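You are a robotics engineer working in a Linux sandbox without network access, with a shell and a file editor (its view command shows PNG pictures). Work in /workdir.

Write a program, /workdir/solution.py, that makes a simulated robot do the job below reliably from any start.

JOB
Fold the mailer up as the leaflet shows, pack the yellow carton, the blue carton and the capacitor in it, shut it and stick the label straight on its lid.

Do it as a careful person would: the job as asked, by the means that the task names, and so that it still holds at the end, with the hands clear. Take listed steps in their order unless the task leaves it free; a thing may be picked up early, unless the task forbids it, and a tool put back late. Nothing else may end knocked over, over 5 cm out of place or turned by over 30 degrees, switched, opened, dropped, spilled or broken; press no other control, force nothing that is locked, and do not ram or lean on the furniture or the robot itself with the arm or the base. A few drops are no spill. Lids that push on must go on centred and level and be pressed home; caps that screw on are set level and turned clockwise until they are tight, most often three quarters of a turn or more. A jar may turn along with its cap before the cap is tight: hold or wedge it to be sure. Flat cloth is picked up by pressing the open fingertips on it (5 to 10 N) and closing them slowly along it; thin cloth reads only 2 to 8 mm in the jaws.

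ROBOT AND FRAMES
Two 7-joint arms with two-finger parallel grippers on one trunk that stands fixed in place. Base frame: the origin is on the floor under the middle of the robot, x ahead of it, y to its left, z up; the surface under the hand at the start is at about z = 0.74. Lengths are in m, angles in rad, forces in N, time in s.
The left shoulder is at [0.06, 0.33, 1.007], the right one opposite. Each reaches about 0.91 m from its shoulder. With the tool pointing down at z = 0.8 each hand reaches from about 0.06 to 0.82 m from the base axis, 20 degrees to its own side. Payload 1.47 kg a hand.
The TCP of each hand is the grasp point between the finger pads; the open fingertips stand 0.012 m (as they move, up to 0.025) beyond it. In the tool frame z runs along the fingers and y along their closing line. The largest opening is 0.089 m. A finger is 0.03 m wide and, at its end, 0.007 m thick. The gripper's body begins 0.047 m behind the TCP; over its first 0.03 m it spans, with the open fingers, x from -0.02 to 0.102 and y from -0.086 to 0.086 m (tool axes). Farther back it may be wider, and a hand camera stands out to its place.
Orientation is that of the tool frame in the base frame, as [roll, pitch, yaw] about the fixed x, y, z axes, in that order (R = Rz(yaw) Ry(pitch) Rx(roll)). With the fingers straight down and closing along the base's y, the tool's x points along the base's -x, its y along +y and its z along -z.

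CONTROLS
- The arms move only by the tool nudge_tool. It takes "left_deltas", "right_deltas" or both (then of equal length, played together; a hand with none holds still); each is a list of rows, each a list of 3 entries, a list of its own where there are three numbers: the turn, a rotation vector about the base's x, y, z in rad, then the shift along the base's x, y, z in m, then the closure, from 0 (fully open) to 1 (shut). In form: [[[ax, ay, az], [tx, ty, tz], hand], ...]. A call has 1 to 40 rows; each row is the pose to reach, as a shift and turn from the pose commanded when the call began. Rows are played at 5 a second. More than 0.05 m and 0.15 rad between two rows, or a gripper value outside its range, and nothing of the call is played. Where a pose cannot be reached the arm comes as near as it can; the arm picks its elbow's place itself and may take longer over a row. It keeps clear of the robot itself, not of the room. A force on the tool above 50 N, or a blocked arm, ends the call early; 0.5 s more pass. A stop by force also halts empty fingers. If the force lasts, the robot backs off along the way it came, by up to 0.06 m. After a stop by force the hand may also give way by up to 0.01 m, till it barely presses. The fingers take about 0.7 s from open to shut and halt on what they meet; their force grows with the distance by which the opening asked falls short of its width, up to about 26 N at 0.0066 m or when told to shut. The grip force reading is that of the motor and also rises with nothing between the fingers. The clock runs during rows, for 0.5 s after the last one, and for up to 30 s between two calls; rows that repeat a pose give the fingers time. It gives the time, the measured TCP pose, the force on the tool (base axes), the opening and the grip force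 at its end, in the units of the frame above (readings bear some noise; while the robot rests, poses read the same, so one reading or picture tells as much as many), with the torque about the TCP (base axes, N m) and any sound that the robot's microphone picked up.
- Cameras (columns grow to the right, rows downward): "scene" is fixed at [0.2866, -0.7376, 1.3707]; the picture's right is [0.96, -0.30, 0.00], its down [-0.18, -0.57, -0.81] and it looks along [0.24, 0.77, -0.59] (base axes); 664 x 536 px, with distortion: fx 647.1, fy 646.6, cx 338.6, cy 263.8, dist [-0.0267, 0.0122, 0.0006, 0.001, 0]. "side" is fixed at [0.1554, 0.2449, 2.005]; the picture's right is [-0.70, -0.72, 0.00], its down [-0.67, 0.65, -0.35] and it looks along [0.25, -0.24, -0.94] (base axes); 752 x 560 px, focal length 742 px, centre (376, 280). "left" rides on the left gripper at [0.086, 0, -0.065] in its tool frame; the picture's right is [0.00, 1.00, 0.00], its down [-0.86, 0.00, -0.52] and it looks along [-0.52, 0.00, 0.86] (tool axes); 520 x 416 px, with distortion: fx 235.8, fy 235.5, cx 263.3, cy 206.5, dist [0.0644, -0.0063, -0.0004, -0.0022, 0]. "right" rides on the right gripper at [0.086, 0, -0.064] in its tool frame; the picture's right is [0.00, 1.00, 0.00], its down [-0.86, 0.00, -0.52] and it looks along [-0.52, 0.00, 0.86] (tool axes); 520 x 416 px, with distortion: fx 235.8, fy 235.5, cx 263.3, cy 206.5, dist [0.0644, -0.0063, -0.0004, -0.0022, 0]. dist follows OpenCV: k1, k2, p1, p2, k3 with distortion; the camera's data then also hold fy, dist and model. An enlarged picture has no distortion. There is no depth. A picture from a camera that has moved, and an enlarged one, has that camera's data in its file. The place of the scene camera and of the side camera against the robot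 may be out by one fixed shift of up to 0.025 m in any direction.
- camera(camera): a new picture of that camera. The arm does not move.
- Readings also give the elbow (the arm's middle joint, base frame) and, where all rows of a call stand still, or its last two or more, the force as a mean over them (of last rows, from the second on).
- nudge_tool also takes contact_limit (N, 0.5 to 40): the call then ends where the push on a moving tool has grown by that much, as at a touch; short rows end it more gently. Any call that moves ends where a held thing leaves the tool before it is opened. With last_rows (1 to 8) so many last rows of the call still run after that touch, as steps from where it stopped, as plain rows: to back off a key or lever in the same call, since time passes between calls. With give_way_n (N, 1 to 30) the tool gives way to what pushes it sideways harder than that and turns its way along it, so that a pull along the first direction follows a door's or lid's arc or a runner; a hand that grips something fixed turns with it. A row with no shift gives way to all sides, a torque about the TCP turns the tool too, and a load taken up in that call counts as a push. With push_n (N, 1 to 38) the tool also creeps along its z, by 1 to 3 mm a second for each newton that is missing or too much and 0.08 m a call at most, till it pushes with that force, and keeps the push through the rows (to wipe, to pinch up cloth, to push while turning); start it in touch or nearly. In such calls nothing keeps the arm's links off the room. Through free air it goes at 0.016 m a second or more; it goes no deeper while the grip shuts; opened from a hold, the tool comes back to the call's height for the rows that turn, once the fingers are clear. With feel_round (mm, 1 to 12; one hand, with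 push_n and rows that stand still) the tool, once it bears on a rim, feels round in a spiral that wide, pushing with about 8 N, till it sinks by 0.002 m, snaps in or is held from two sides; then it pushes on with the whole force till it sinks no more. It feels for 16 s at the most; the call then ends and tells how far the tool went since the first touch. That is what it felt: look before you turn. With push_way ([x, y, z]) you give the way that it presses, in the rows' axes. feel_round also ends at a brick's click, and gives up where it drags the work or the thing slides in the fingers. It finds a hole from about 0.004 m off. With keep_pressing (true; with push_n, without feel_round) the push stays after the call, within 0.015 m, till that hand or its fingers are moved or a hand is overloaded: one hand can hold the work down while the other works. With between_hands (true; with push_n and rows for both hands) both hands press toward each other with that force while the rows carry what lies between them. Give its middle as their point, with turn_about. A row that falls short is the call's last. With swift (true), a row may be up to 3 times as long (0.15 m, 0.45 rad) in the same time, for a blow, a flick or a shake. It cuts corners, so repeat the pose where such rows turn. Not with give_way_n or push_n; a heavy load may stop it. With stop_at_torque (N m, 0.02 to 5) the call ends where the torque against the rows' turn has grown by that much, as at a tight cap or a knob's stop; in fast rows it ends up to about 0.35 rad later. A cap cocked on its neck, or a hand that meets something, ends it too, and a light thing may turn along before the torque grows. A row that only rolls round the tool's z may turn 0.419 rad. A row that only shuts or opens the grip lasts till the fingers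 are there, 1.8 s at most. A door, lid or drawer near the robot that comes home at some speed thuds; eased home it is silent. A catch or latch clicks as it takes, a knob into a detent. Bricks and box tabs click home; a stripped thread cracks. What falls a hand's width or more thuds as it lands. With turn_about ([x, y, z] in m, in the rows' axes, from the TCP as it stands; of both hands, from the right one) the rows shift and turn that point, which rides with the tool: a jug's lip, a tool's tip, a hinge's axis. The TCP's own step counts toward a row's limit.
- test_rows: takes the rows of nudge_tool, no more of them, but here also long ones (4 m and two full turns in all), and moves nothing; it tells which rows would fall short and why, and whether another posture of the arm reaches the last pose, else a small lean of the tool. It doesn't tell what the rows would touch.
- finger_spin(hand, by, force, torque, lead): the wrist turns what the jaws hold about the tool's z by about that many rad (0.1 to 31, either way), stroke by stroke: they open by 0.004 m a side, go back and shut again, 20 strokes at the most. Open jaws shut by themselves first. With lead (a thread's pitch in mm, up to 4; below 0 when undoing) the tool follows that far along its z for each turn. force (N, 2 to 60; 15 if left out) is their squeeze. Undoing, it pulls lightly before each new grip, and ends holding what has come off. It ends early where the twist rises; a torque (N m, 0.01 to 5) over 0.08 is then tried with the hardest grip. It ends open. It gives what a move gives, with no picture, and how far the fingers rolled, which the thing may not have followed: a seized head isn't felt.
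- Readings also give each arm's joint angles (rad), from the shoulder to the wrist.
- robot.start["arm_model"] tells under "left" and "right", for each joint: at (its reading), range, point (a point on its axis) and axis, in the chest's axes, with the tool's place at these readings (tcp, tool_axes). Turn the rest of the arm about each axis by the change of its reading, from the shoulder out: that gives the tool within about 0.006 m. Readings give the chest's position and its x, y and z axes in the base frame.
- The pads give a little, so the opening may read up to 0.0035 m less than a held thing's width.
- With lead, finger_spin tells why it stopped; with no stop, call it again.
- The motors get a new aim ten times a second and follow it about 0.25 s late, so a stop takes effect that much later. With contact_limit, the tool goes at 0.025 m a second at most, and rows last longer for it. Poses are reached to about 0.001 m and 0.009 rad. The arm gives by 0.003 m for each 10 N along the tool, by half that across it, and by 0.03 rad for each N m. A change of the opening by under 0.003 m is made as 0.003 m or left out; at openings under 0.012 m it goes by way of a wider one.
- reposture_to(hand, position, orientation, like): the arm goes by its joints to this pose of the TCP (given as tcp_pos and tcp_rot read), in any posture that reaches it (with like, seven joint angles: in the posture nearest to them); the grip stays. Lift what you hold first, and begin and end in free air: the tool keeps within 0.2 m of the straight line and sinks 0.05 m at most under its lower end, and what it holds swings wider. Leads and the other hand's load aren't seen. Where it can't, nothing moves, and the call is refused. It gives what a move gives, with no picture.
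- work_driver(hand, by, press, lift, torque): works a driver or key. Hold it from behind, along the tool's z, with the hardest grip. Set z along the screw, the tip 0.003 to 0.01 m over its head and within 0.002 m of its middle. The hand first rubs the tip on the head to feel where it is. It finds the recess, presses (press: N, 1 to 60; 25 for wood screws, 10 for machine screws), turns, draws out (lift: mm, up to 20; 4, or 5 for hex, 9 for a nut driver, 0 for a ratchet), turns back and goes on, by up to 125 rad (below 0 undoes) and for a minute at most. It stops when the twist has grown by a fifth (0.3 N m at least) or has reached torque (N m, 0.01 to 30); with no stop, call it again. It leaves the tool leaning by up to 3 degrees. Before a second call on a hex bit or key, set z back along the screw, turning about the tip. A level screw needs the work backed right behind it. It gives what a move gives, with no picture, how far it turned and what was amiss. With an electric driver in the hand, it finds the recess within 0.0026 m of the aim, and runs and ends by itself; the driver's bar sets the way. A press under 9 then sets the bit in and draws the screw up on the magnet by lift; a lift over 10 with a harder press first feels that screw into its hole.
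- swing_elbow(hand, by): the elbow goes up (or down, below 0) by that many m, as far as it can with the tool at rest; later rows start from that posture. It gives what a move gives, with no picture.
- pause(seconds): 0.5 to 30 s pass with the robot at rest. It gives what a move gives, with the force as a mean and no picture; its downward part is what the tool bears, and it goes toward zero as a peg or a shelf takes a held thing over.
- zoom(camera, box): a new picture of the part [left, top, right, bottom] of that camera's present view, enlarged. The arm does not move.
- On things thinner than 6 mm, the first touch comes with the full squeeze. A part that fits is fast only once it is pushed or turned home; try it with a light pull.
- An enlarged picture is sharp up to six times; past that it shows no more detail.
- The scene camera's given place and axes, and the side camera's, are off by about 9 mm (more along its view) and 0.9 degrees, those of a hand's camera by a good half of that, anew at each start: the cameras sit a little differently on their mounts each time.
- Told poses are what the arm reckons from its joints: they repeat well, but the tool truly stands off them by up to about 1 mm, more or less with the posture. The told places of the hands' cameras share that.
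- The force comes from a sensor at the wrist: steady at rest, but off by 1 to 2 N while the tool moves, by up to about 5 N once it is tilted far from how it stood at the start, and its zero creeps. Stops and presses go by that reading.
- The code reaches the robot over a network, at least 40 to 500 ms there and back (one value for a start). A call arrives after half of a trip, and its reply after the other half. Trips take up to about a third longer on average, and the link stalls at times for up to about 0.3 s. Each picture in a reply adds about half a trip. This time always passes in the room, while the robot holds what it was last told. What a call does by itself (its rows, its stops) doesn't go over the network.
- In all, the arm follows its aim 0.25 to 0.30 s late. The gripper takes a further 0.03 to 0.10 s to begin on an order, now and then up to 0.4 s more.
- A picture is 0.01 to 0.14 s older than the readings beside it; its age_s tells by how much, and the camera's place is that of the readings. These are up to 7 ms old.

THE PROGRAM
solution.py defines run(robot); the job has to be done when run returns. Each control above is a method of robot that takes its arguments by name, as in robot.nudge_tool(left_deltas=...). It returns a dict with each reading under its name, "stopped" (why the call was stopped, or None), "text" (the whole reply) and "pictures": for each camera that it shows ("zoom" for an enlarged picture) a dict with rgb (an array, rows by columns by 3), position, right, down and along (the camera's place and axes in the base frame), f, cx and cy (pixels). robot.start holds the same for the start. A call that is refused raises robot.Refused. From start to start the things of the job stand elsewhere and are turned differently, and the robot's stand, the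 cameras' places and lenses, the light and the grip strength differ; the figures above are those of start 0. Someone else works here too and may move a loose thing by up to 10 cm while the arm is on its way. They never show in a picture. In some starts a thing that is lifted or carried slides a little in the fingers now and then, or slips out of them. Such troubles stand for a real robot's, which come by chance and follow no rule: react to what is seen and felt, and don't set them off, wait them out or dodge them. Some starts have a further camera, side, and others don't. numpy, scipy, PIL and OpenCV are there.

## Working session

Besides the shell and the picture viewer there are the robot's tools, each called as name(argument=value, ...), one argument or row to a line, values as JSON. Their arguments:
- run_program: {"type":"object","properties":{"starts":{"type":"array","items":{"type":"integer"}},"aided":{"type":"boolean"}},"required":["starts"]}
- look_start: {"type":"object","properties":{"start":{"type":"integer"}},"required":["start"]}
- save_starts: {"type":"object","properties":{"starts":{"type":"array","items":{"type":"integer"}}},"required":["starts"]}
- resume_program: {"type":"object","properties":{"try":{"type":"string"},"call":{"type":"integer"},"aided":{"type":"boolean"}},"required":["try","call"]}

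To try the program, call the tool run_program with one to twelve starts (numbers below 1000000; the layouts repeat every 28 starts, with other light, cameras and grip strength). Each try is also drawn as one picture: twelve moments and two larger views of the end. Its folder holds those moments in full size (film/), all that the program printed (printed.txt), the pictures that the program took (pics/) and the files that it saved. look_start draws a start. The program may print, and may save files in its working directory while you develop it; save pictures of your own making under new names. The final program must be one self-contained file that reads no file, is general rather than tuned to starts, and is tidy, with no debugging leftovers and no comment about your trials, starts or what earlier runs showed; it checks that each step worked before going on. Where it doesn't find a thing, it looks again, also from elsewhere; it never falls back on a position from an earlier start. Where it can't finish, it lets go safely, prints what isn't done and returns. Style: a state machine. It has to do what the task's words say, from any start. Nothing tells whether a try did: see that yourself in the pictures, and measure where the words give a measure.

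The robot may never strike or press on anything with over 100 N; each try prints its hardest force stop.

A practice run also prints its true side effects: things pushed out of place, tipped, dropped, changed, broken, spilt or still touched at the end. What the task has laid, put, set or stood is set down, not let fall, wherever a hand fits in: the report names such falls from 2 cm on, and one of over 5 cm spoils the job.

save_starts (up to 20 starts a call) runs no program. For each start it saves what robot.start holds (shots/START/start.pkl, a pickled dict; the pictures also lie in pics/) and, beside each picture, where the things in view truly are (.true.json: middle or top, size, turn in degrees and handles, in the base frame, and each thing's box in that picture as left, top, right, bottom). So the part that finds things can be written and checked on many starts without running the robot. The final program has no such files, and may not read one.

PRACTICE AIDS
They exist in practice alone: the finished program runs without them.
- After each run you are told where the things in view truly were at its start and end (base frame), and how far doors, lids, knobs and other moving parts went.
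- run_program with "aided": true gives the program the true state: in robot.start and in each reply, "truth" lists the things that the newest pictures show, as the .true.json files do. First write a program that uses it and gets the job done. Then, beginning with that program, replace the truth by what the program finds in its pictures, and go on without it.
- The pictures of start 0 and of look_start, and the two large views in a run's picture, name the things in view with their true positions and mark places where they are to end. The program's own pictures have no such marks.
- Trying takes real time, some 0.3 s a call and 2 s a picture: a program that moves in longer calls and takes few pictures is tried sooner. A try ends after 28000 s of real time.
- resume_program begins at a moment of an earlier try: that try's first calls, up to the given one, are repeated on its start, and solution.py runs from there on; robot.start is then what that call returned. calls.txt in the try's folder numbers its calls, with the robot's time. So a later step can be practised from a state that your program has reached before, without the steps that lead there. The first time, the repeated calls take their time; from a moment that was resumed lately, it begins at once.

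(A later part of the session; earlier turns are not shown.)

View /workdir/v/scenes0.png

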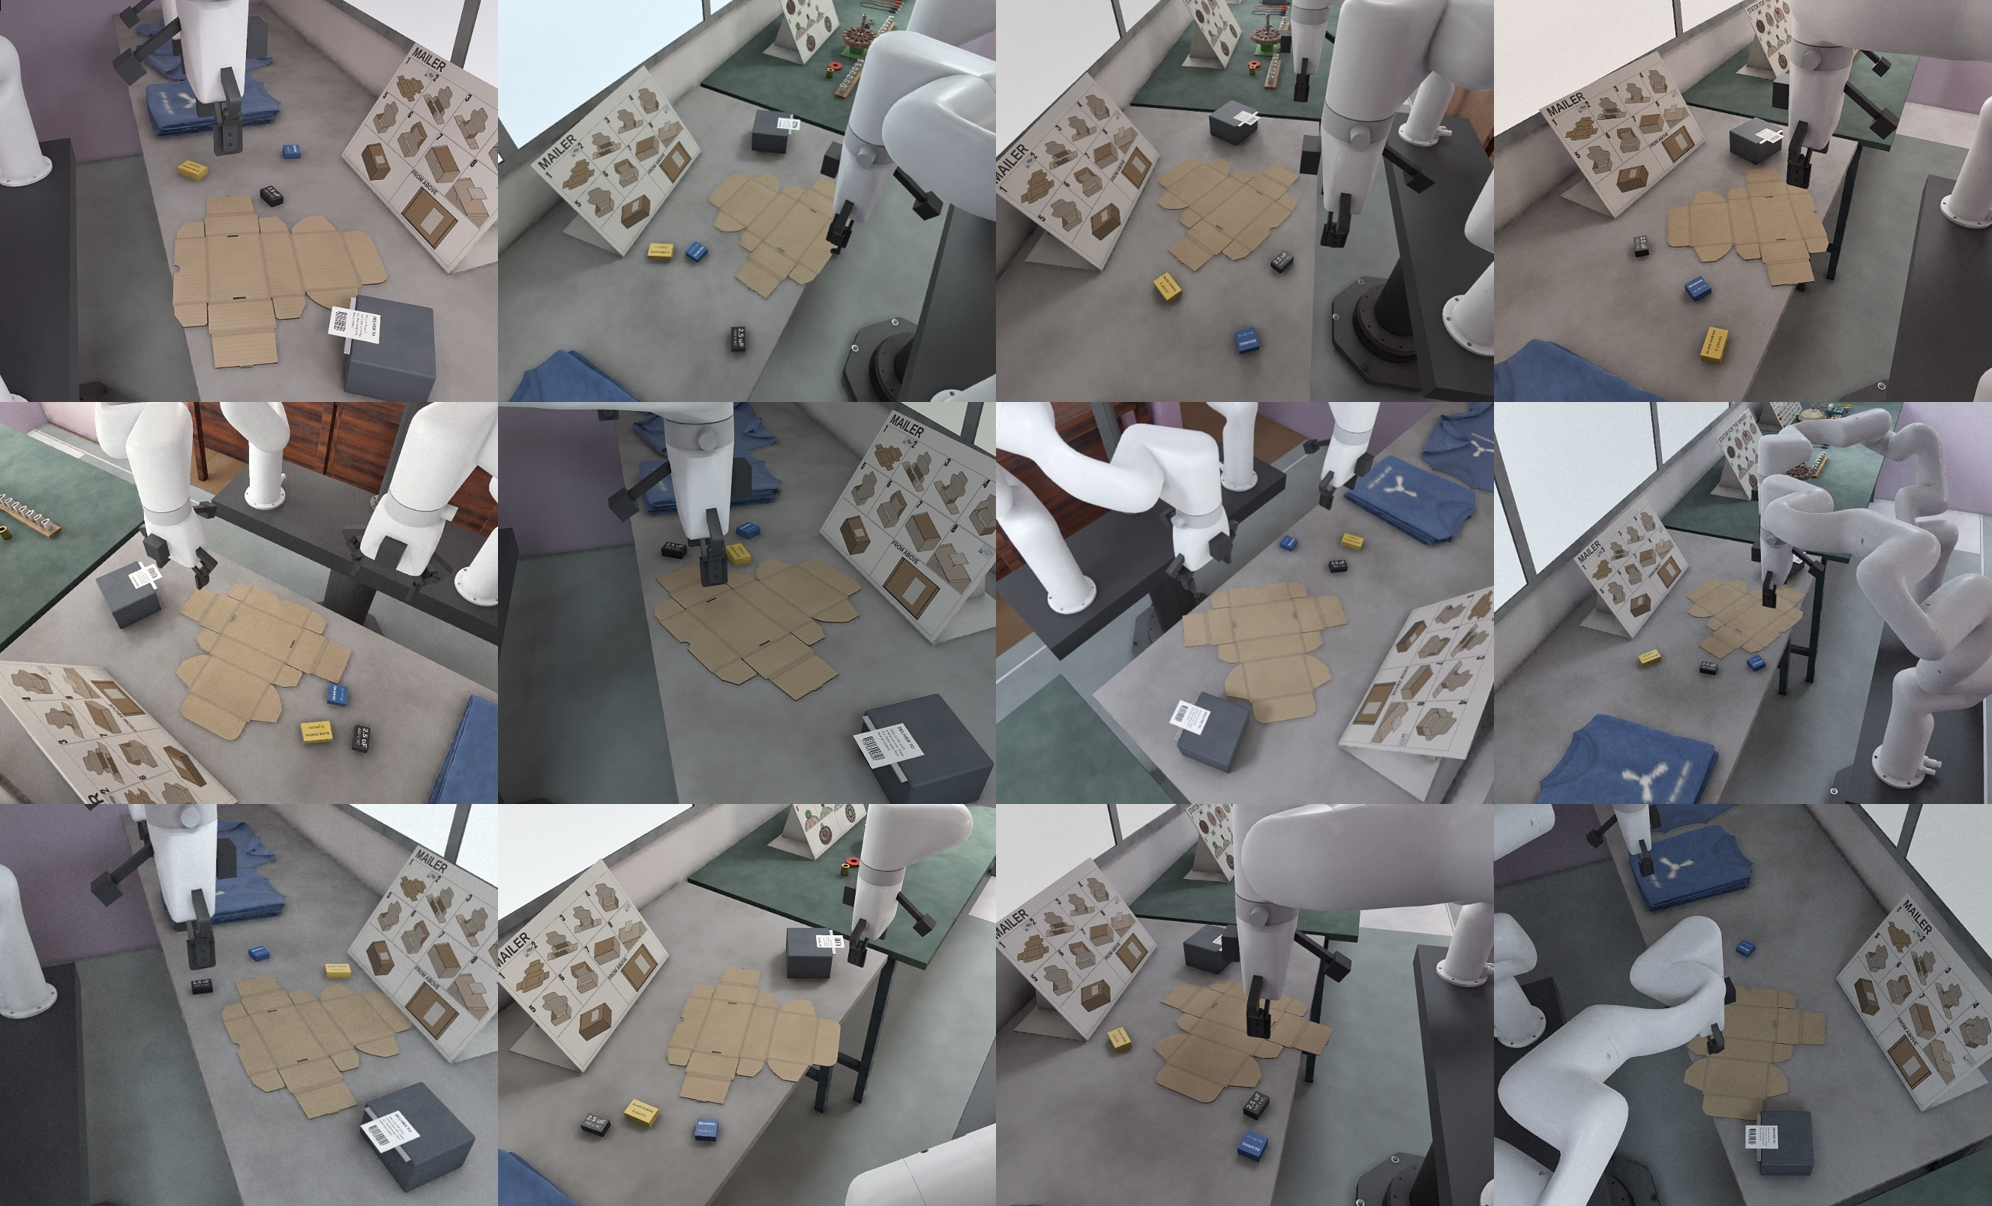

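View /workdir/v/scenes12.png

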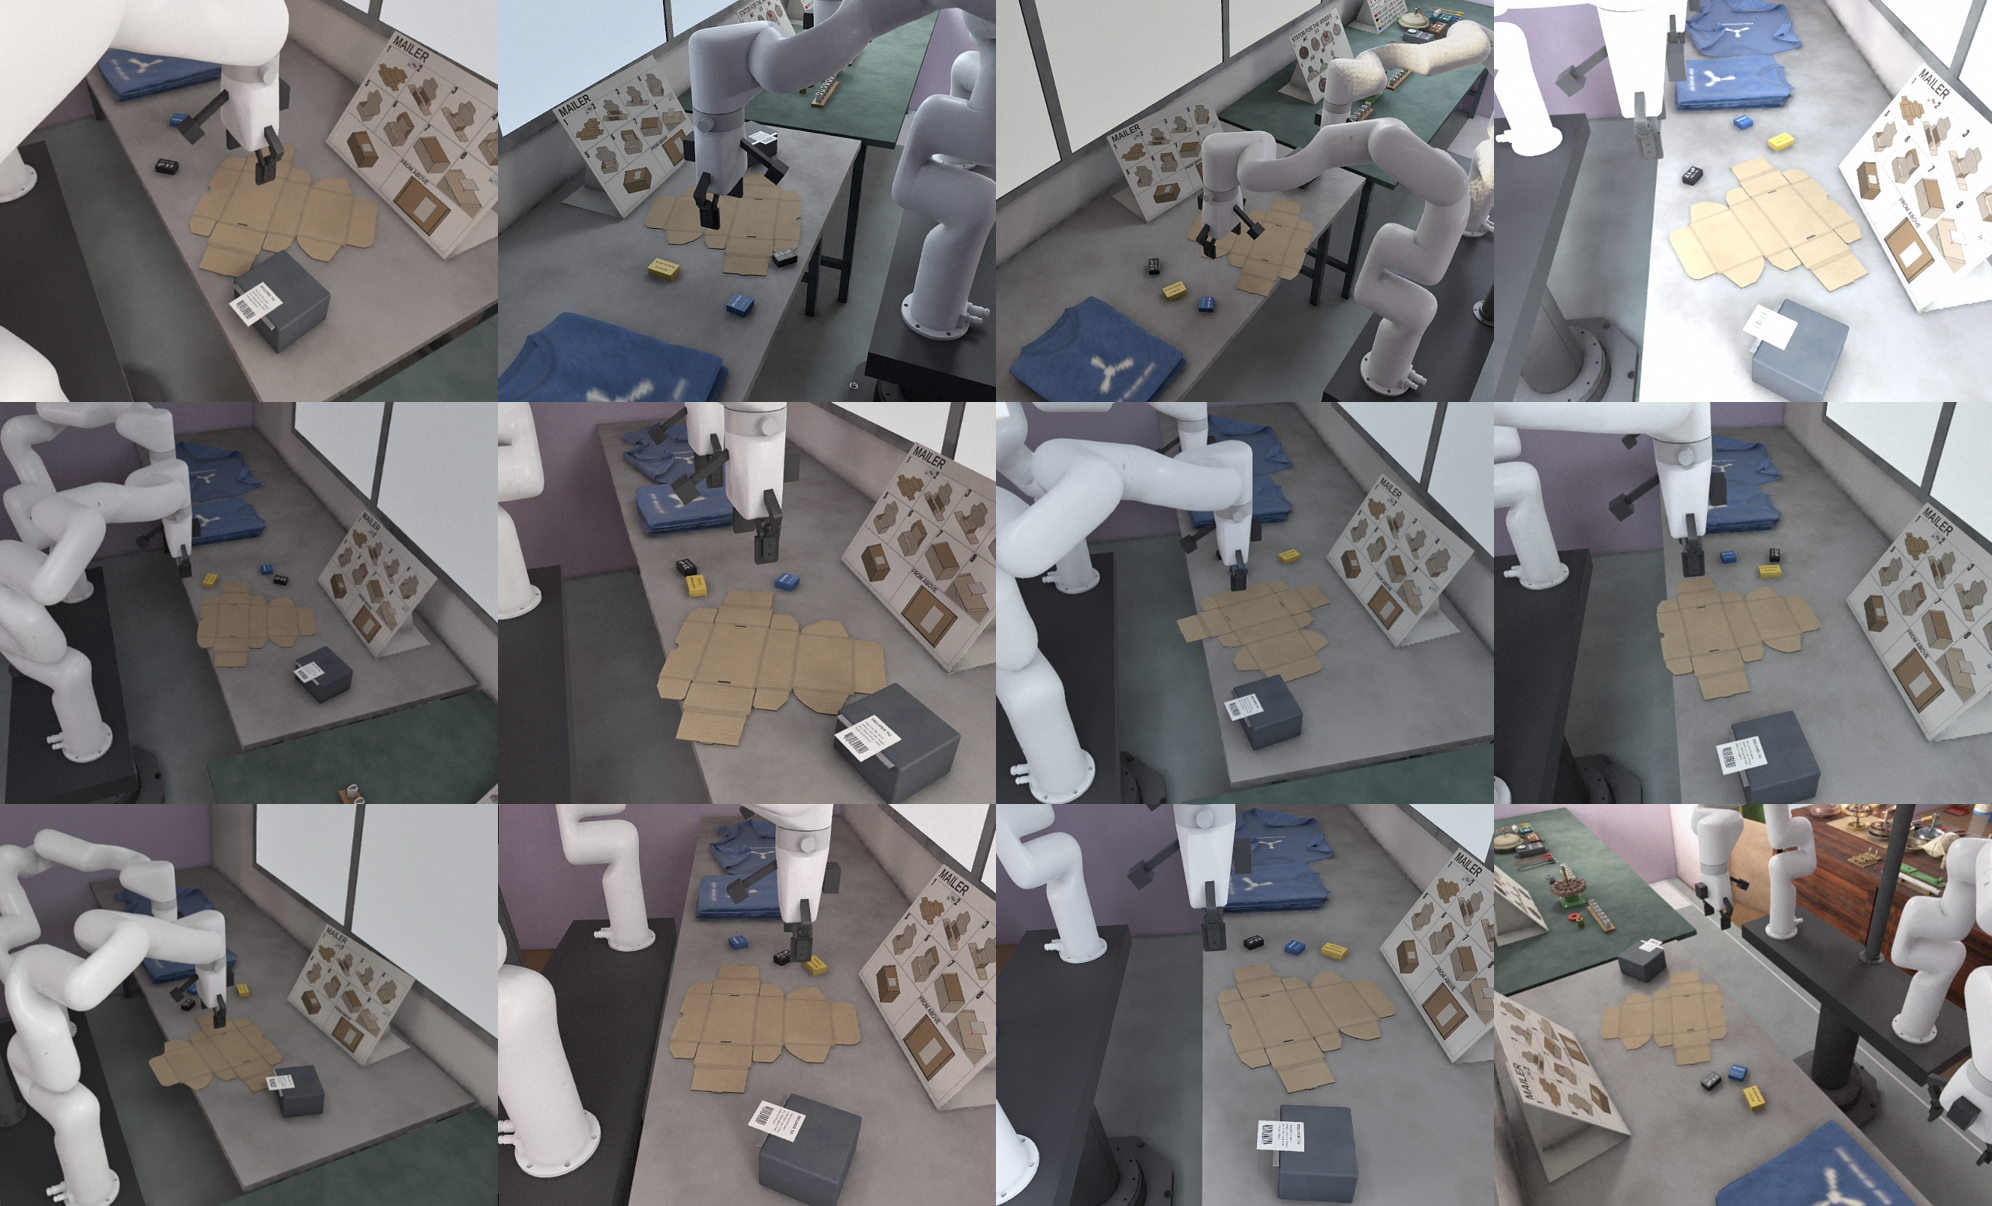

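```bash
cd /workdir; cat > solution.py <<'EOF'
def run(robot):
    robot.zoom(camera="side", box=[50, 0, 330, 265])
    robot.zoom(camera="side", box=[60, 90, 200, 200])
    robot.zoom(camera="side", box=[160, 0, 300, 120])
    robot.zoom(camera="side", box=[100, 140, 240, 260])
    robot.zoom(camera="side", box=[190, 60, 330, 190])
    robot.zoom(camera="side", box=[280, 150, 530, 400])
    robot.zoom(camera="scene", box=[220, 250, 520, 500])
    robot.zoom(camera="scene", box=[420, 390, 600, 536])
EOF
```

```text
(no output)
```

run_program(
  starts=[0],
)

```text
start 0: the program ran to its end; ended at 2 s after 8 calls; force stops 0; side effects: none; picture: runs/003_start0/film.png
truly, at the start (base frame, m): mailer middle [0.451, -0.114, 0.741], turned -101.0 degrees; yellow carton middle [0.436, 0.207, 0.749], turned 130.0 degrees; mailer inside top [0.455, -0.114, 0.743], turned -101.0 degrees; blue carton middle [0.682, 0.219, 0.748], turned -104.0 degrees; capacitor middle [0.576, 0.058, 0.749], turned -76.0 degrees; label middle [0.56, -0.348, 0.816], turned -121.0 degrees; mailer left inner wall middle [0.485, 0.063, 0.741], turned to -0.0 degrees (shut 90.0, open 0.0); mailer left wall top middle [0.479, 0.032, 0.741], turned to -0.0 degrees (shut 90.0, open 0.0); mailer left front ear middle [0.393, 0.005, 0.741], turned to -0.0 degrees (shut 90.0, open 0.0); mailer left outer wall middle [0.473, 0.0, 0.741], turned to -0.0 degrees (shut 90.0, open 0.0); mailer right outer wall middle [0.429, -0.227, 0.741], turned to -0.0 degrees (shut 90.0, open 0.0); mailer right wall top middle [0.423, -0.259, 0.741], turned to -0.0 degrees (shut 90.0, open 0.0); mailer right front ear middle [0.353, -0.201, 0.741], turned to -0.0 degrees (shut 90.0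, open 0.0); mailer right inner wall middle [0.416, -0.291, 0.741], turned to -0.0 degrees (shut 90.0, open 0.0); mailer right back ear middle [0.509, -0.232, 0.741], turned to 0.0 degrees (shut 90.0, open 0.0); mailer left back ear middle [0.549, -0.026, 0.741], turned to 0.0 degrees (shut 90.0, open 0.0)
truly, at the end (base frame, m): mailer middle [0.451, -0.114, 0.741], turned -101.0 degrees; yellow carton middle [0.436, 0.207, 0.749], turned 130.0 degrees; mailer inside top [0.455, -0.114, 0.743], turned -101.0 degrees; blue carton middle [0.682, 0.219, 0.748], turned -104.0 degrees; capacitor middle [0.576, 0.058, 0.749], turned -76.0 degrees; label middle [0.56, -0.348, 0.816], turned -121.0 degrees; mailer left inner wall middle [0.485, 0.063, 0.741], turned to -0.0 degrees (shut 90.0, open 0.0); mailer left wall top middle [0.479, 0.032, 0.741], turned to -0.0 degrees (shut 90.0, open 0.0); mailer left front ear middle [0.393, 0.005, 0.741], turned to -0.0 degrees (shut 90.0, open 0.0); mailer left outer wall middle [0.473, 0.0, 0.741], turned to -0.0 degrees (shut 90.0, open 0.0); mailer right outer wall middle [0.429, -0.227, 0.741], turned to -0.0 degrees (shut 90.0, open 0.0); mailer right wall top middle [0.423, -0.259, 0.741], turned to -0.0 degrees (shut 90.0, open 0.0); mailer right front ear middle [0.353, -0.201, 0.741], turned to -0.0 degrees (shut 90.0, open 0.0); mailer right inner wall middle [0.416, -0.291, 0.741], turned to -0.0 degrees (shut 90.0, open 0.0); mailer right back ear middle [0.509, -0.232, 0.741], turned to 0.0 degrees (shut 90.0, open 0.0); mailer left back ear middle [0.549, -0.026, 0.741], turned to 0.0 degrees (shut 90.0, open 0.0)
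truly, parts that move: mailer left inner wall turns from 90 (shut) to 0 (open) degrees: -0 at the start, -0 to -0 on the way, -0 at the end; mailer left wall top turns from 90 (shut) to 0 (open) degrees: -0 at the start, -0 to -0 on the way, -0 at the end; mailer left front ear turns from 90 (shut) to 0 (open) degrees: -0 at the start, -0 to -0 on the way, -0 at the end; mailer left outer wall turns from 90 (shut) to 0 (open) degrees: -0 at the start, -0 to -0 on the way, -0 at the end; mailer right outer wall turns from 90 (shut) to 0 (open) degrees: -0 at the start, -0 to -0 on the way, -0 at the end; mailer right wall top turns from 90 (shut) to 0 (open) degrees: -0 at the start, -0 to -0 on the way, -0 at the end; mailer right front ear turns from 90 (shut) to 0 (open) degrees: -0 at the start, -0 to -0 on the way, -0 at the end; mailer right inner wall turns from 90 (shut) to 0 (open) degrees: -0 at the start, -0 to -0 on the way, -0 at the end
```

```bash
cd /workdir; ls -R runs/003_start0; cat runs/003_start0/calls.txt; python3 -c "
from PIL import Image
import glob
for f in sorted(glob.glob('runs/003_start0/pics/*.png')): print(f, Image.open(f).size)"
```

```text
runs/003_start0:
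calls.txt
film
film.png
pics
printed.txt
solution.py

runs/003_start0/film:
00_0s.png
01_0s.png
02_0s.png
03_0s.png
04_0s.png
05_0s.png
06_2s.png
07_2s.png
08_2s.png
09_2s.png
10_2s.png
11_2s.png

runs/003_start0/pics:
000_left.json
000_left.png
000_right.json
000_right.png
000_scene.json
000_scene.png
000_side.json
000_side.png
001_zoom.json
001_zoom.png
002_zoom.json
002_zoom.png
003_zoom.json
003_zoom.png
004_zoom.json
004_zoom.png
005_zoom.json
005_zoom.png
006_zoom.json
006_zoom.png
007_zoom.json
007_zoom.png
008_zoom.json
008_zoom.png
1 0.1 s zoom
2 0.4 s zoom
3 0.7 s zoom
4 0.9 s zoom
5 1.2 s zoom
6 1.4 s zoom
7 1.8 s zoom
8 2.0 s zoom
runs/003_start0/pics/000_left.png (520, 416)
runs/003_start0/pics/000_right.png (520, 416)
runs/003_start0/pics/000_scene.png (664, 536)
runs/003_start0/pics/000_side.png (752, 560)
runs/003_start0/pics/001_zoom.png (752, 560)
runs/003_start0/pics/002_zoom.png (752, 560)
runs/003_start0/pics/003_zoom.png (752, 560)
runs/003_start0/pics/004_zoom.png (752, 560)
runs/003_start0/pics/005_zoom.png (752, 560)
runs/003_start0/pics/006_zoom.png (752, 560)
runs/003_start0/pics/007_zoom.png (664, 536)
runs/003_start0/pics/008_zoom.png (664, 536)
```

```bash
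cd /workdir; python3 -c "
from PIL import Image
W=Image.new('RGB',(1504,1120))
for i in range(4):
    W.paste(Image.open(f'runs/003_start0/pics/00{i+2}_zoom.png').rotate(0),((i%2)*752,(i//2)*560))
W.save('v/leaf.png')
W=Image.new('RGB',(1504,1120))
for i,k in enumerate([1,6,7,8]):
    W.paste(Image.open(f'runs/003_start0/pics/00{k}_zoom.png').rotate(0),((i%2)*752,(i//2)*560))
W.save('v/leaf2.png')
"
```

```text
(no output)
```

View /workdir/v/leaf.png

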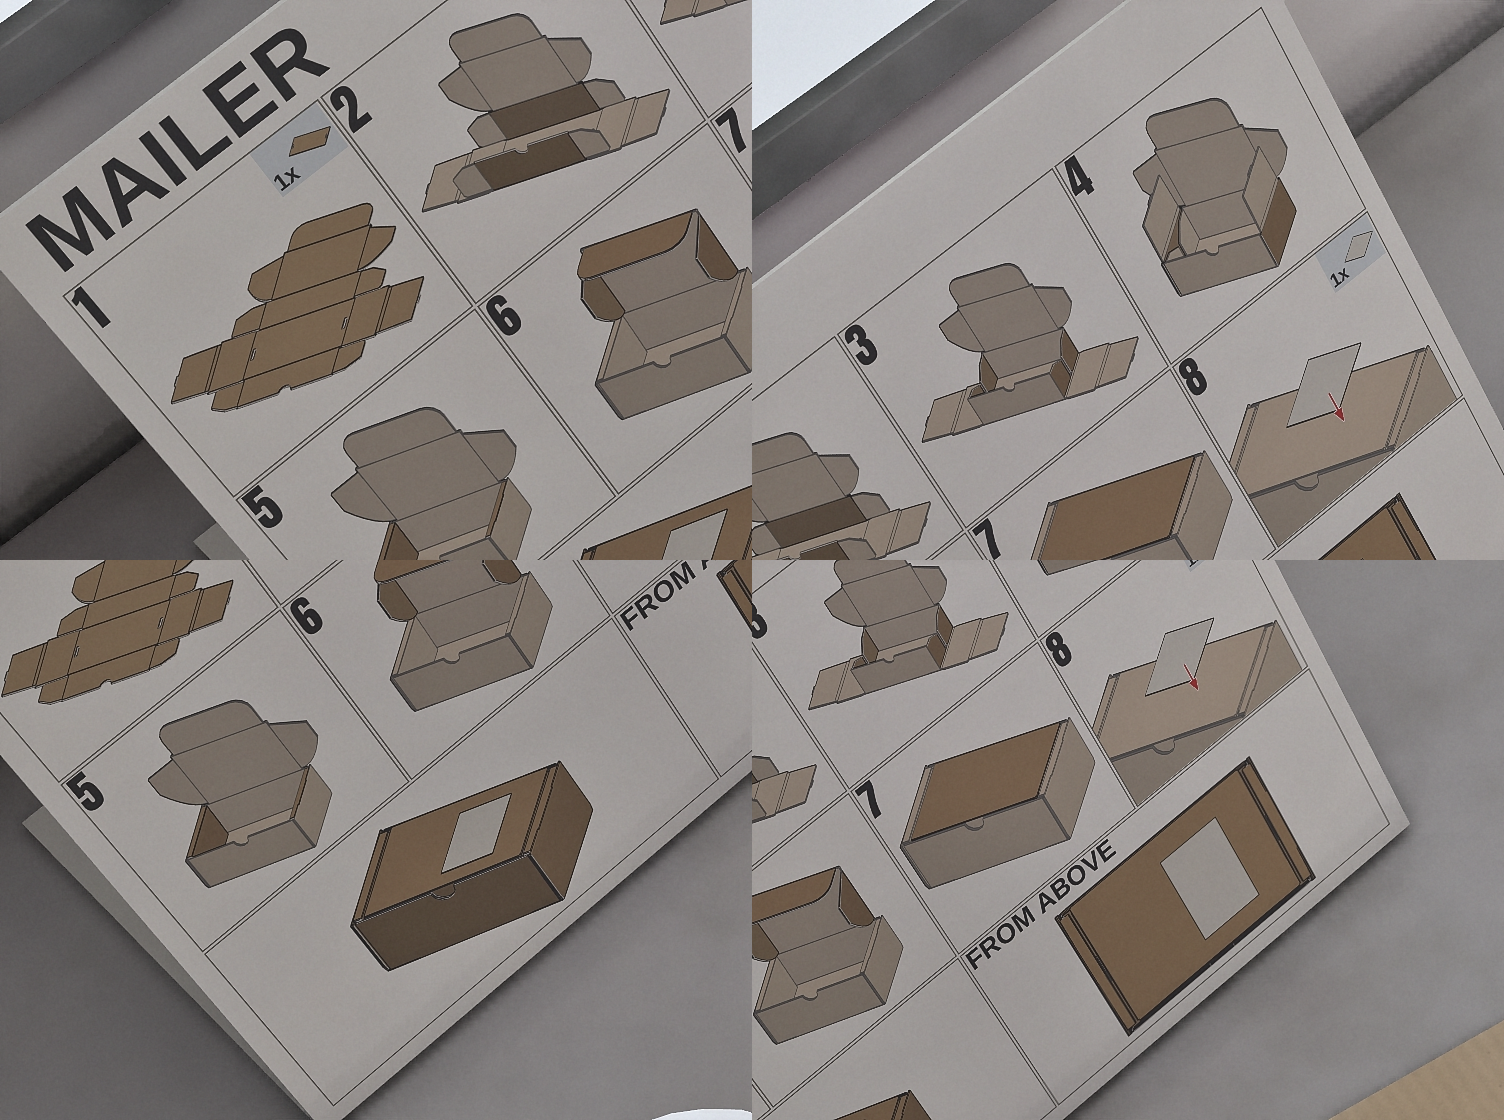

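View /workdir/v/leaf2.png

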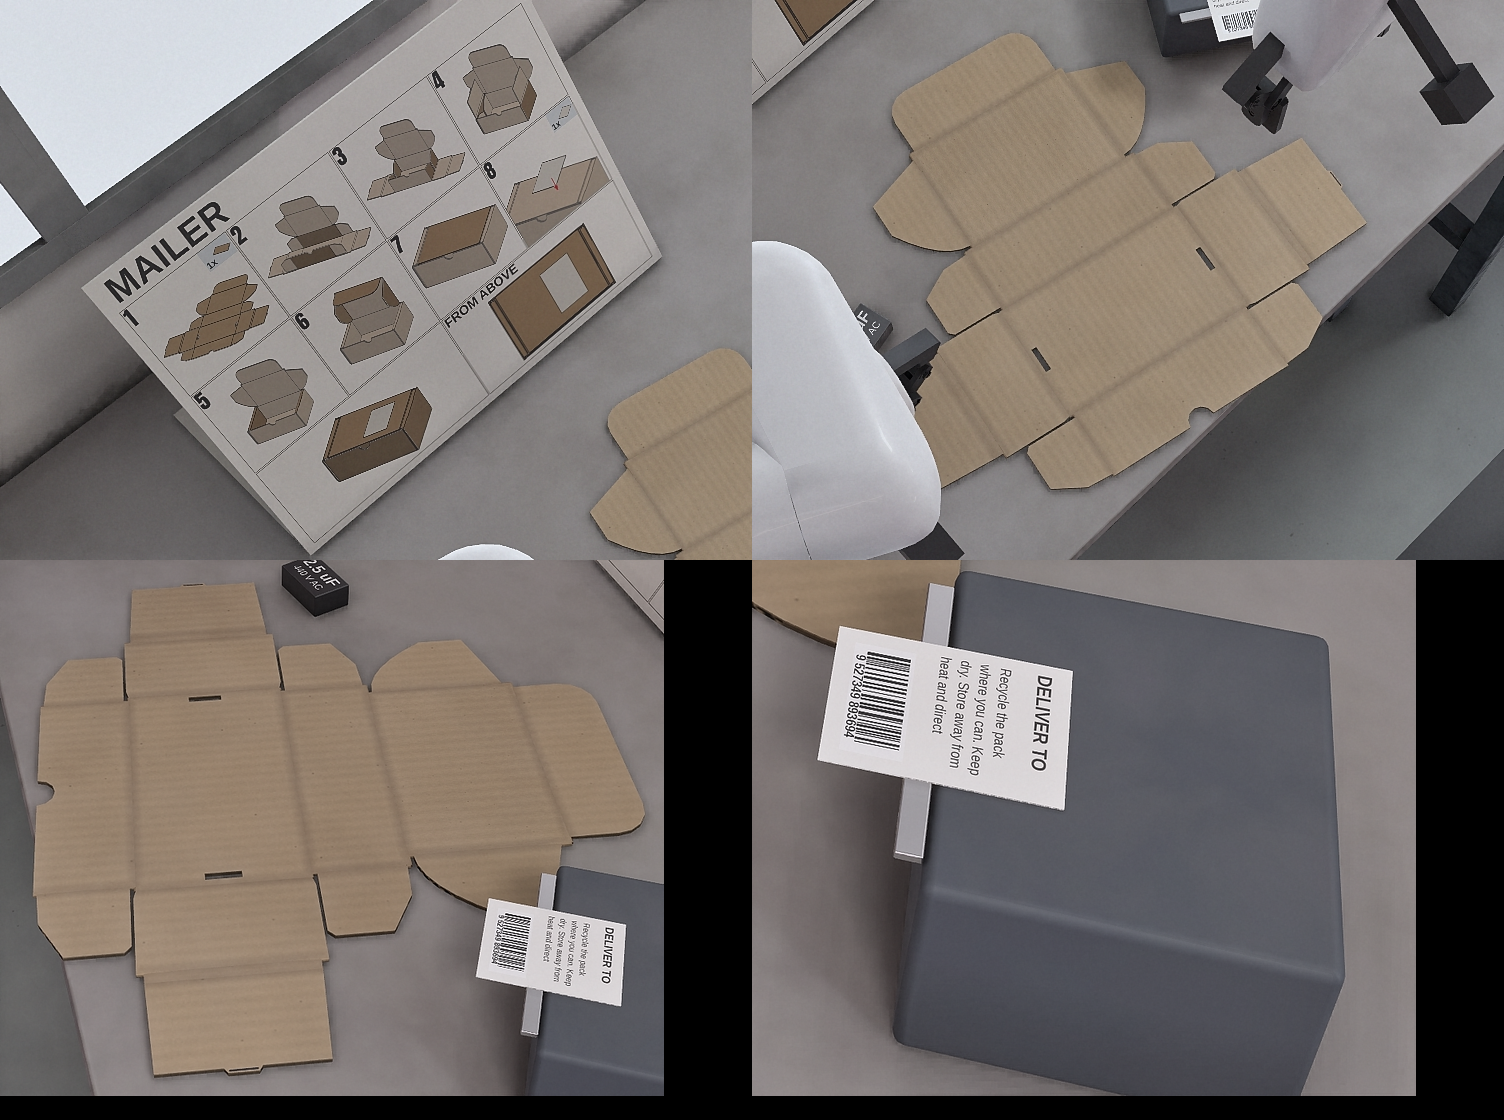

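```bash
cd /workdir; python3 -c "
import json,glob,os,collections
import numpy as np
C=collections.defaultdict(list)
for s in range(28):
    T={}
    for f in glob.glob(f'shots/{s}/pics/*.true.json'):
        for t in json.load(open(f))['things']: T[t['name']]=t
    m=T['mailer']; a=np.radians(m['yaw']); R=np.array([[np.cos(a),-np.sin(a),0],[np.sin(a),np.cos(a),0],[0,0,1]])
    for n,t in T.items():
        if n.startswith('mailer '):
            for k in ('centre','pivot','top'):
                if k in t: C[n,k].append(R.T@(np.array(t[k])-m['centre']))
            if 'handles' in t: C[n,'h'].append(R.T@(np.array(t['handles'][0])-m['centre']))
        else: C[n,''].append(np.zeros(3))
for k,v in sorted(C.items()): print(k,len(v),np.round(np.mean(v,0)*1000,1),np.round(np.std(v,0)*1000,1))
"; pip list 2>/dev/null | head -40; which gcc g++ cc
```

```text
('blue carton', '') 28 [0. 0. 0.] [0. 0. 0.]
('capacitor', '') 28 [0. 0. 0.] [0. 0. 0.]
('folded blue t-shirt', '') 2 [0. 0. 0.] [0. 0. 0.]
('label', '') 28 [0. 0. 0.] [0. 0. 0.]
('label feeder', '') 11 [0. 0. 0.] [0. 0. 0.]
('mailer', '') 28 [0. 0. 0.] [0. 0. 0.]
('mailer back wall', 'centre') 17 [-0.2 81.3  0. ] [0.5 0.5 0. ]
('mailer back wall', 'pivot') 17 [ 0.  51.5  0. ] [0.4 0.4 0. ]
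('mailer front wall', 'centre') 14 [  0.2 -80.8   0. ] [0.6 0.4 0. ]
('mailer front wall', 'pivot') 14 [  0.2 -51.7   0. ] [0.5 0.4 0. ]
('mailer inside', 'top') 28 [0. 4. 2.] [0.4 0.4 0. ]
('mailer left back ear', 'centre') 10 [-105.2   79.1    0. ] [0.5 0.6 0. ]
('mailer left back ear', 'h') 10 [-122.    75.3    0. ] [0.4 0.8 0. ]
('mailer left back ear', 'pivot') 10 [-82.6  81.5   0. ] [0.5 0.6 0. ]
('mailer left front ear', 'centre') 16 [-104.7  -79.8    0. ] [0.7 0.7 0. ]
('mailer left front ear', 'h') 16 [-121.8  -75.9    0. ] [0.5 0.7 0. ]
('mailer left front ear', 'pivot') 16 [-82.3 -82.    0. ] [0.6 0.5 0. ]
('mailer left inner wall', 'centre') 18 [-180.3   -0.5    0. ] [0.4 1.  0. ]
('mailer left inner wall', 'h') 18 [-201.7   -0.5    0. ] [0.5 1.  0. ]
('mailer left inner wall', 'pivot') 18 [-151.5   -0.3    0. ] [0.4 0.8 0. ]
('mailer left lid wing', 'centre') 7 [-96.1 160.4   0. ] [0.9 0.5 0. ]
('mailer left lid wing', 'h') 7 [-116.6  170.4    0. ] [1.1 0.7 0. ]
('mailer left lid wing', 'pivot') 7 [-74.9 158.5   0. ] [0.8 0.7 0. ]
('mailer left outer wall', 'centre') 16 [-115.6   -0.2    0. ] [0.4 0.8 0. ]
('mailer left outer wall', 'pivot') 16 [-86.1  -0.2   0. ] [0.4 0.5 0. ]
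('mailer left wall top', 'centre') 15 [-148.4   -0.5    0. ] [0.3 0.8 0. ]
('mailer left wall top', 'pivot') 15 [-145.    -0.4    0. ] [0.4 0.9 0. ]
('mailer lid', 'centre') 12 [ -0.2 160.3   0. ] [0.8 0.4 0. ]
('mailer lid', 'pivot') 12 [ -0.3 110.4   0. ] [0.6 0.4 0. ]
('mailer right back ear', 'centre') 23 [104.8  79.6   0. ] [0.5 0.7 0. ]
('mailer right back ear', 'h') 23 [121.7  75.9   0. ] [0.5 0.7 0. ]
('mailer right back ear', 'pivot') 23 [82.3 81.8  0. ] [0.5 0.5 0. ]
('mailer right front ear', 'centre') 21 [105.  -79.4   0. ] [0.6 0.6 0. ]
('mailer right front ear', 'h') 21 [121.9 -75.6   0. ] [0.6 0.6 0. ]
('mailer right front ear', 'pivot') 21 [ 82.5 -81.7   0. ] [0.5 0.5 0. ]
('mailer right inner wall', 'centre') 25 [180.3   0.3   0. ] [0.4 0.9 0. ]
('mailer right inner wall', 'h') 25 [201.7   0.3   0. ] [0.4 0.9 0. ]
('mailer right inner wall', 'pivot') 25 [151.4   0.3   0. ] [0.5 0.9 0. ]
('mailer right lid wing', 'centre') 12 [ 96.1 160.6   0. ] [0.9 0.6 0. ]
('mailer right lid wing', 'h') 12 [116.5 170.8   0. ] [0.9 0.6 0. ]
('mailer right lid wing', 'pivot') 12 [ 74.6 158.8   0. ] [0.8 0.6 0. ]
('mailer right outer wall', 'centre') 26 [115.4   0.3   0. ] [0.5 0.6 0. ]
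('mailer right outer wall', 'pivot') 26 [85.8  0.1  0. ] [0.4 0.6 0. ]
('mailer right wall top', 'centre') 26 [148.3   0.2   0. ] [0.5 0.7 0. ]
('mailer right wall top', 'pivot') 26 [144.8   0.3   0. ] [0.3 0.8 0. ]
('mailer tuck flap', 'centre') 8 [ -0.6 236.2   0. ] [1.2 0.4 0. ]
('mailer tuck flap', 'h') 8 [-2.000e-01  2.542e+02  0.000e+00] [1.1 0.3 0. ]
('mailer tuck flap', 'pivot') 8 [ -0.4 210.1   0. ] [0.7 0.4 0. ]
('yellow carton', '') 28 [0. 0. 0.] [0. 0. 0.]which: no gcc in (/usr/local/sbin:/usr/local/bin:/usr/sbin:/usr/bin:/sbin:/bin)
which: no g++ in (/usr/local/sbin:/usr/local/bin:/usr/sbin:/usr/bin:/sbin:/bin)
which: no cc in (/usr/local/sbin:/usr/local/bin:/usr/sbin:/usr/bin:/sbin:/bin)
```

```bash
cd /workdir; mkdir -p dev; cat > dev/lib0.py <<'EOF'
import numpy as np, time, pickle
from scipy.spatial.transform import Rotation as Rot
def rpy(r): return Rot.from_euler('xyz', r).as_matrix()
def rv(v): return Rot.from_rotvec(v).as_matrix()
def logR(R): return Rot.from_matrix(R).as_rotvec()
DOWN = np.diag([-1.,1,-1])
def Rz(a): return rv([0,0,a])
def Ry(a): return rv([0,a,0])
def Rx(a): return rv([a,0,0])
class Bot:
    def __init__(s, robot):
        s.r = robot; s.last = robot.start
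        s.p={}; s.R={}; s.g={}
        for h in ('left','right'):
            s.sync(h); s.g[h] = float(np.clip(1-s.last[h+'_finger_gap']/0.089,0,1))
    def sync(s,h):
        s.p[h]=np.array(s.last[h+'_tcp_pos']); s.R[h]=rpy(s.last[h+'_tcp_rot'])
    def go(s, speed=0.04, **kw):
        tg={h:kw.pop(h) for h in ('left','right') if h in kw}
        n=1
        for h,(p,R,g) in tg.items():
            n=max(n,int(np.ceil(np.linalg.norm(np.array(p)-s.p[h])/speed)),int(np.ceil(np.linalg.norm(logR(R@s.R[h].T))/0.14)))
        a={}
        for h,(p,R,g) in tg.items():
            w=logR(R@s.R[h].T); d=np.array(p)-s.p[h]
            a[h+'_deltas']=[[list(w*i/n),list(d*i/n),g] for i in range(1,n+1)]
        t=time.time()
        s.last=s.r.nudge_tool(**a,**kw)
        print('call %.2fs'%(time.time()-t), s.last['stopped'], list(s.last['pictures']))
        for h,(p,R,g) in tg.items():
            s.p[h]=np.array(p,float); s.R[h]=R; s.g[h]=g
            if s.last['stopped']: s.sync(h)
        return s.last
EOF
cat dev/lib0.py > solution.py; cat >> solution.py <<'EOF'
def run(robot):
    b=Bot(robot)
    print([k for k in robot.start])
    print(dir(robot))
    r=b.go(left=([0.35,0.35,1.05],DOWN,0), right=([0.40,-0.35,0.95],DOWN,0))
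    print(r['text']); print([k for k in r])
    def z(box):
        t=time.time(); robot.zoom(camera='scene',box=box); print('zoom',time.time()-t)
    def proj(P):
        c=robot.start['pictures']['scene']; d=np.array(P)-c['position']
        return c['cx']+c['f']*(d@c['right'])/(d@c['along']), c['cy']+c['f']*(d@c['down'])/(d@c['along'])
    # side-on views of the gripper
    c=robot.start['pictures']['scene']
    P=c['position']+c['along']*0.55
    zt=c['down']
    for name,R in (('x',np.column_stack([-c['along'],np.cross(zt,-c['along']),zt])),('y',np.column_stack([np.cross(c['along'],zt),c['along'],zt]))):
        print(robot.test_rows(right_deltas=[[list(logR(R@b.R['right'].T)),list(P-b.p['right']),0]]))
    for R in (Rz(-0.3)@DOWN,Rz(-0.3+np.pi/2)@DOWN):
      for g in (0,0.5,1):
        r=b.go(right=([0.42,-0.3,1.0],R,g))
        r=b.go(right=([0.42,-0.3,1.0],R,g))
        print(r['text'])
        u,v=proj([0.42,-0.3,1.04])
        z([u-150,v-130,u+150,v+110])
EOF
```

```text
(no output)
```

run_program(
  starts=[0],
  aided=true,
)

```text
start 0: the program ran to its end; ended at 19 s after 21 calls; force stops 0; side effects: none; picture: runs/004_start0/film.png
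truly, at the start (base frame, m): mailer middle [0.451, -0.114, 0.741], turned -101.0 degrees; yellow carton middle [0.436, 0.207, 0.749], turned 130.0 degrees; mailer inside top [0.455, -0.114, 0.743], turned -101.0 degrees; blue carton middle [0.682, 0.219, 0.748], turned -104.0 degrees; capacitor middle [0.576, 0.058, 0.749], turned -76.0 degrees; label middle [0.56, -0.348, 0.816], turned -121.0 degrees; mailer left inner wall middle [0.485, 0.063, 0.741], turned to -0.0 degrees (shut 90.0, open 0.0); mailer left wall top middle [0.479, 0.032, 0.741], turned to -0.0 degrees (shut 90.0, open 0.0); mailer left front ear middle [0.393, 0.005, 0.741], turned to -0.0 degrees (shut 90.0, open 0.0); mailer left outer wall middle [0.473, 0.0, 0.741], turned to -0.0 degrees (shut 90.0, open 0.0); mailer right outer wall middle [0.429, -0.227, 0.741], turned to -0.0 degrees (shut 90.0, open 0.0); mailer right wall top middle [0.423, -0.259, 0.741], turned to -0.0 degrees (shut 90.0, open 0.0); mailer right front ear middle [0.353, -0.201, 0.741], turned to -0.0 degrees (shut 90.0, open 0.0); mailer right inner wall middle [0.416, -0.291, 0.741], turned to -0.0 degrees (shut 90.0, open 0.0); mailer right back ear middle [0.509, -0.232, 0.741], turned to 0.0 degrees (shut 90.0, open 0.0); mailer left back ear middle [0.549, -0.026, 0.741], turned to 0.0 degrees (shut 90.0, open 0.0)
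truly, at the end (base frame, m): mailer middle [0.451, -0.114, 0.741], turned -101.0 degrees; yellow carton middle [0.436, 0.207, 0.749], turned 130.0 degrees; mailer inside top [0.455, -0.114, 0.743], turned -101.0 degrees; blue carton middle [0.682, 0.219, 0.748], turned -104.0 degrees; capacitor middle [0.576, 0.058, 0.749], turned -76.0 degrees; label middle [0.56, -0.348, 0.816], turned -121.0 degrees; mailer right inner wall middle [0.416, -0.291, 0.741], turned to -0.0 degrees (shut 90.0, open 0.0); mailer right wall top middle [0.423, -0.259, 0.741], turned to -0.0 degrees (shut 90.0, open 0.0); mailer right outer wall middle [0.429, -0.227, 0.741], turned to -0.0 degrees (shut 90.0, open 0.0); mailer right back ear middle [0.509, -0.232, 0.741], turned to 0.0 degrees (shut 90.0, open 0.0); mailer right front ear middle [0.353, -0.201, 0.741], turned to -0.0 degrees (shut 90.0, open 0.0); label feeder middle [0.602, -0.374, 0.777], turned -121.0 degrees; mailer right lid wing middle [0.59, -0.238, 0.741], turned to 0.0 degrees (shut 90.0, open 0.0); mailer back wall middle [0.531, -0.129, 0.741], turned to -0.0 degrees (shut 90.0, open 0.0); mailer front wall middle [0.372, -0.098, 0.741], turned to 0.0 degrees (shut 90.0, open 0.0); mailer lid middle [0.608, -0.144, 0.741], turned to -0.0 degrees (shut 90.0, open 0.0)
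truly, parts that move: mailer left inner wall turns from 90 (shut) to 0 (open) degrees: -0 at the start, -0 to -0 on the way, -0 at the end; mailer left wall top turns from 90 (shut) to 0 (open) degrees: -0 at the start, -0 to -0 on the way, -0 at the end; mailer left front ear turns from 90 (shut) to 0 (open) degrees: -0 at the start, -0 to -0 on the way, -0 at the end; mailer left outer wall turns from 90 (shut) to 0 (open) degrees: -0 at the start, -0 to -0 on the way, -0 at the end; mailer right outer wall turns from 90 (shut) to 0 (open) degrees: -0 at the start, -0 to -0 on the way, -0 at the end; mailer right wall top turns from 90 (shut) to 0 (open) degrees: -0 at the start, -0 to -0 on the way, -0 at the end; mailer right front ear turns from 90 (shut) to 0 (open) degrees: -0 at the start, -0 to -0 on the way, -0 at the end; mailer right inner wall turns from 90 (shut) to 0 (open) degrees: -0 at the start, -0 to -0 on the way, -0 at the end
.02, -0.04, 0.0]
left_finger_gap: 0.0888
left_grip_force: 0.0
left_joint angles: [0.504, -0.726, -0.403, 2.363, -0.265, 1.466, -2.918]
left_elbow: [-0.069, 0.4239, 1.258]
right_tcp_pos: [0.4199, -0.2995, 0.9994]
right_tcp_rot: [-3.142, -0.003, -1.867]
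right_force: [0.2, -0.2, -0.1]
right_mean force: [0.16, -0.06, 0.09]
right_torque: [0.02, 0.03, 0.01]
right_finger_gap: 0.0888
right_grip_force: 0.0
right_joint angles: [2.48, -1.988, -0.482, 2.136, -1.358, 2.698, -3.061]
right_elbow: [0.3008, -0.4872, 0.931]
right joints allow a turn about the tool's z of: [6.283, 0.0]
chest position: [-0.0, 0.0002, 1.007]
chest axes: [[1.0, 0.0, 0.0], [0.0, 1.0, 0.0], [0.0, 0.0, 1.0]]
zoom 0.779550313949585
call 0.79s None []
call 0.53s None []
time: 16.3
left_tcp_pos: [0.3495, 0.35, 1.0503]
left_tcp_rot: [-3.141, 0.0, -3.142]
left_force: [-0.2, -0.1, 0.1]
left_mean force: [-0.13, -0.11, 0.06]
left_torque: [0.02, -0.03, 0.0]
left_finger_gap: 0.0888
left_grip_force: 0.2
left_joint angles: [0.504, -0.726, -0.403, 2.363, -0.265, 1.466, -2.918]
left_elbow: [-0.069, 0.4239, 1.258]
right_tcp_pos: [0.4198, -0.2996, 0.9995]
right_tcp_rot: [-3.142, -0.003, -1.867]
right_force: [0.2, -0.1, 0.2]
right_mean force: [0.1, -0.08, 0.1]
right_torque: [0.02, 0.03, 0.0]
right_finger_gap: 0.0444
right_grip_force: 0.1
right_joint angles: [2.48, -1.988, -0.48, 2.136, -1.358, 2.698, -3.061]
right_elbow: [0.3008, -0.4872, 0.931]
right joints allow a turn about the tool's z of: [6.283, 0.0]
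chest position: [-0.0, 0.0002, 1.007]
chest axes: [[1.0, 0.0, 0.0], [0.0, 1.0, 0.0], [0.0, 0.0, 1.0]]
zoom 0.7973332405090332
call 0.68s None []
call 0.75s None []
time: 18.8
left_tcp_pos: [0.3495, 0.35, 1.0503]
left_tcp_rot: [-3.141, 0.0, -3.142]
left_force: [-0.1, -0.2, 0.0]
left_mean force: [-0.12, -0.13, 0.0]
left_torque: [0.03, -0.03, 0.01]
left_finger_gap: 0.0888
left_grip_force: 0.2
left_joint angles: [0.504, -0.726, -0.403, 2.363, -0.265, 1.466, -2.918]
left_elbow: [-0.069, 0.4239, 1.258]
right_tcp_pos: [0.4198, -0.2995, 0.9995]
right_tcp_rot: [-3.142, -0.003, -1.867]
right_force: [0.1, -0.2, 0.2]
right_mean force: [0.16, -0.11, 0.16]
right_torque: [0.03, 0.02, 0.01]
right_finger_gap: 0.0
right_grip_force: 20.3
right_joint angles: [2.48, -1.988, -0.48, 2.136, -1.358, 2.698, -3.061]
right_elbow: [0.3008, -0.4872, 0.931]
right joints allow a turn about the tool's z of: [6.283, 0.0]
chest position: [-0.0, 0.0002, 1.007]
chest axes: [[1.0, 0.0, 0.0], [0.0, 1.0, 0.0], [0.0, 0.0, 1.0]]
zoom 0.7240691184997559
```

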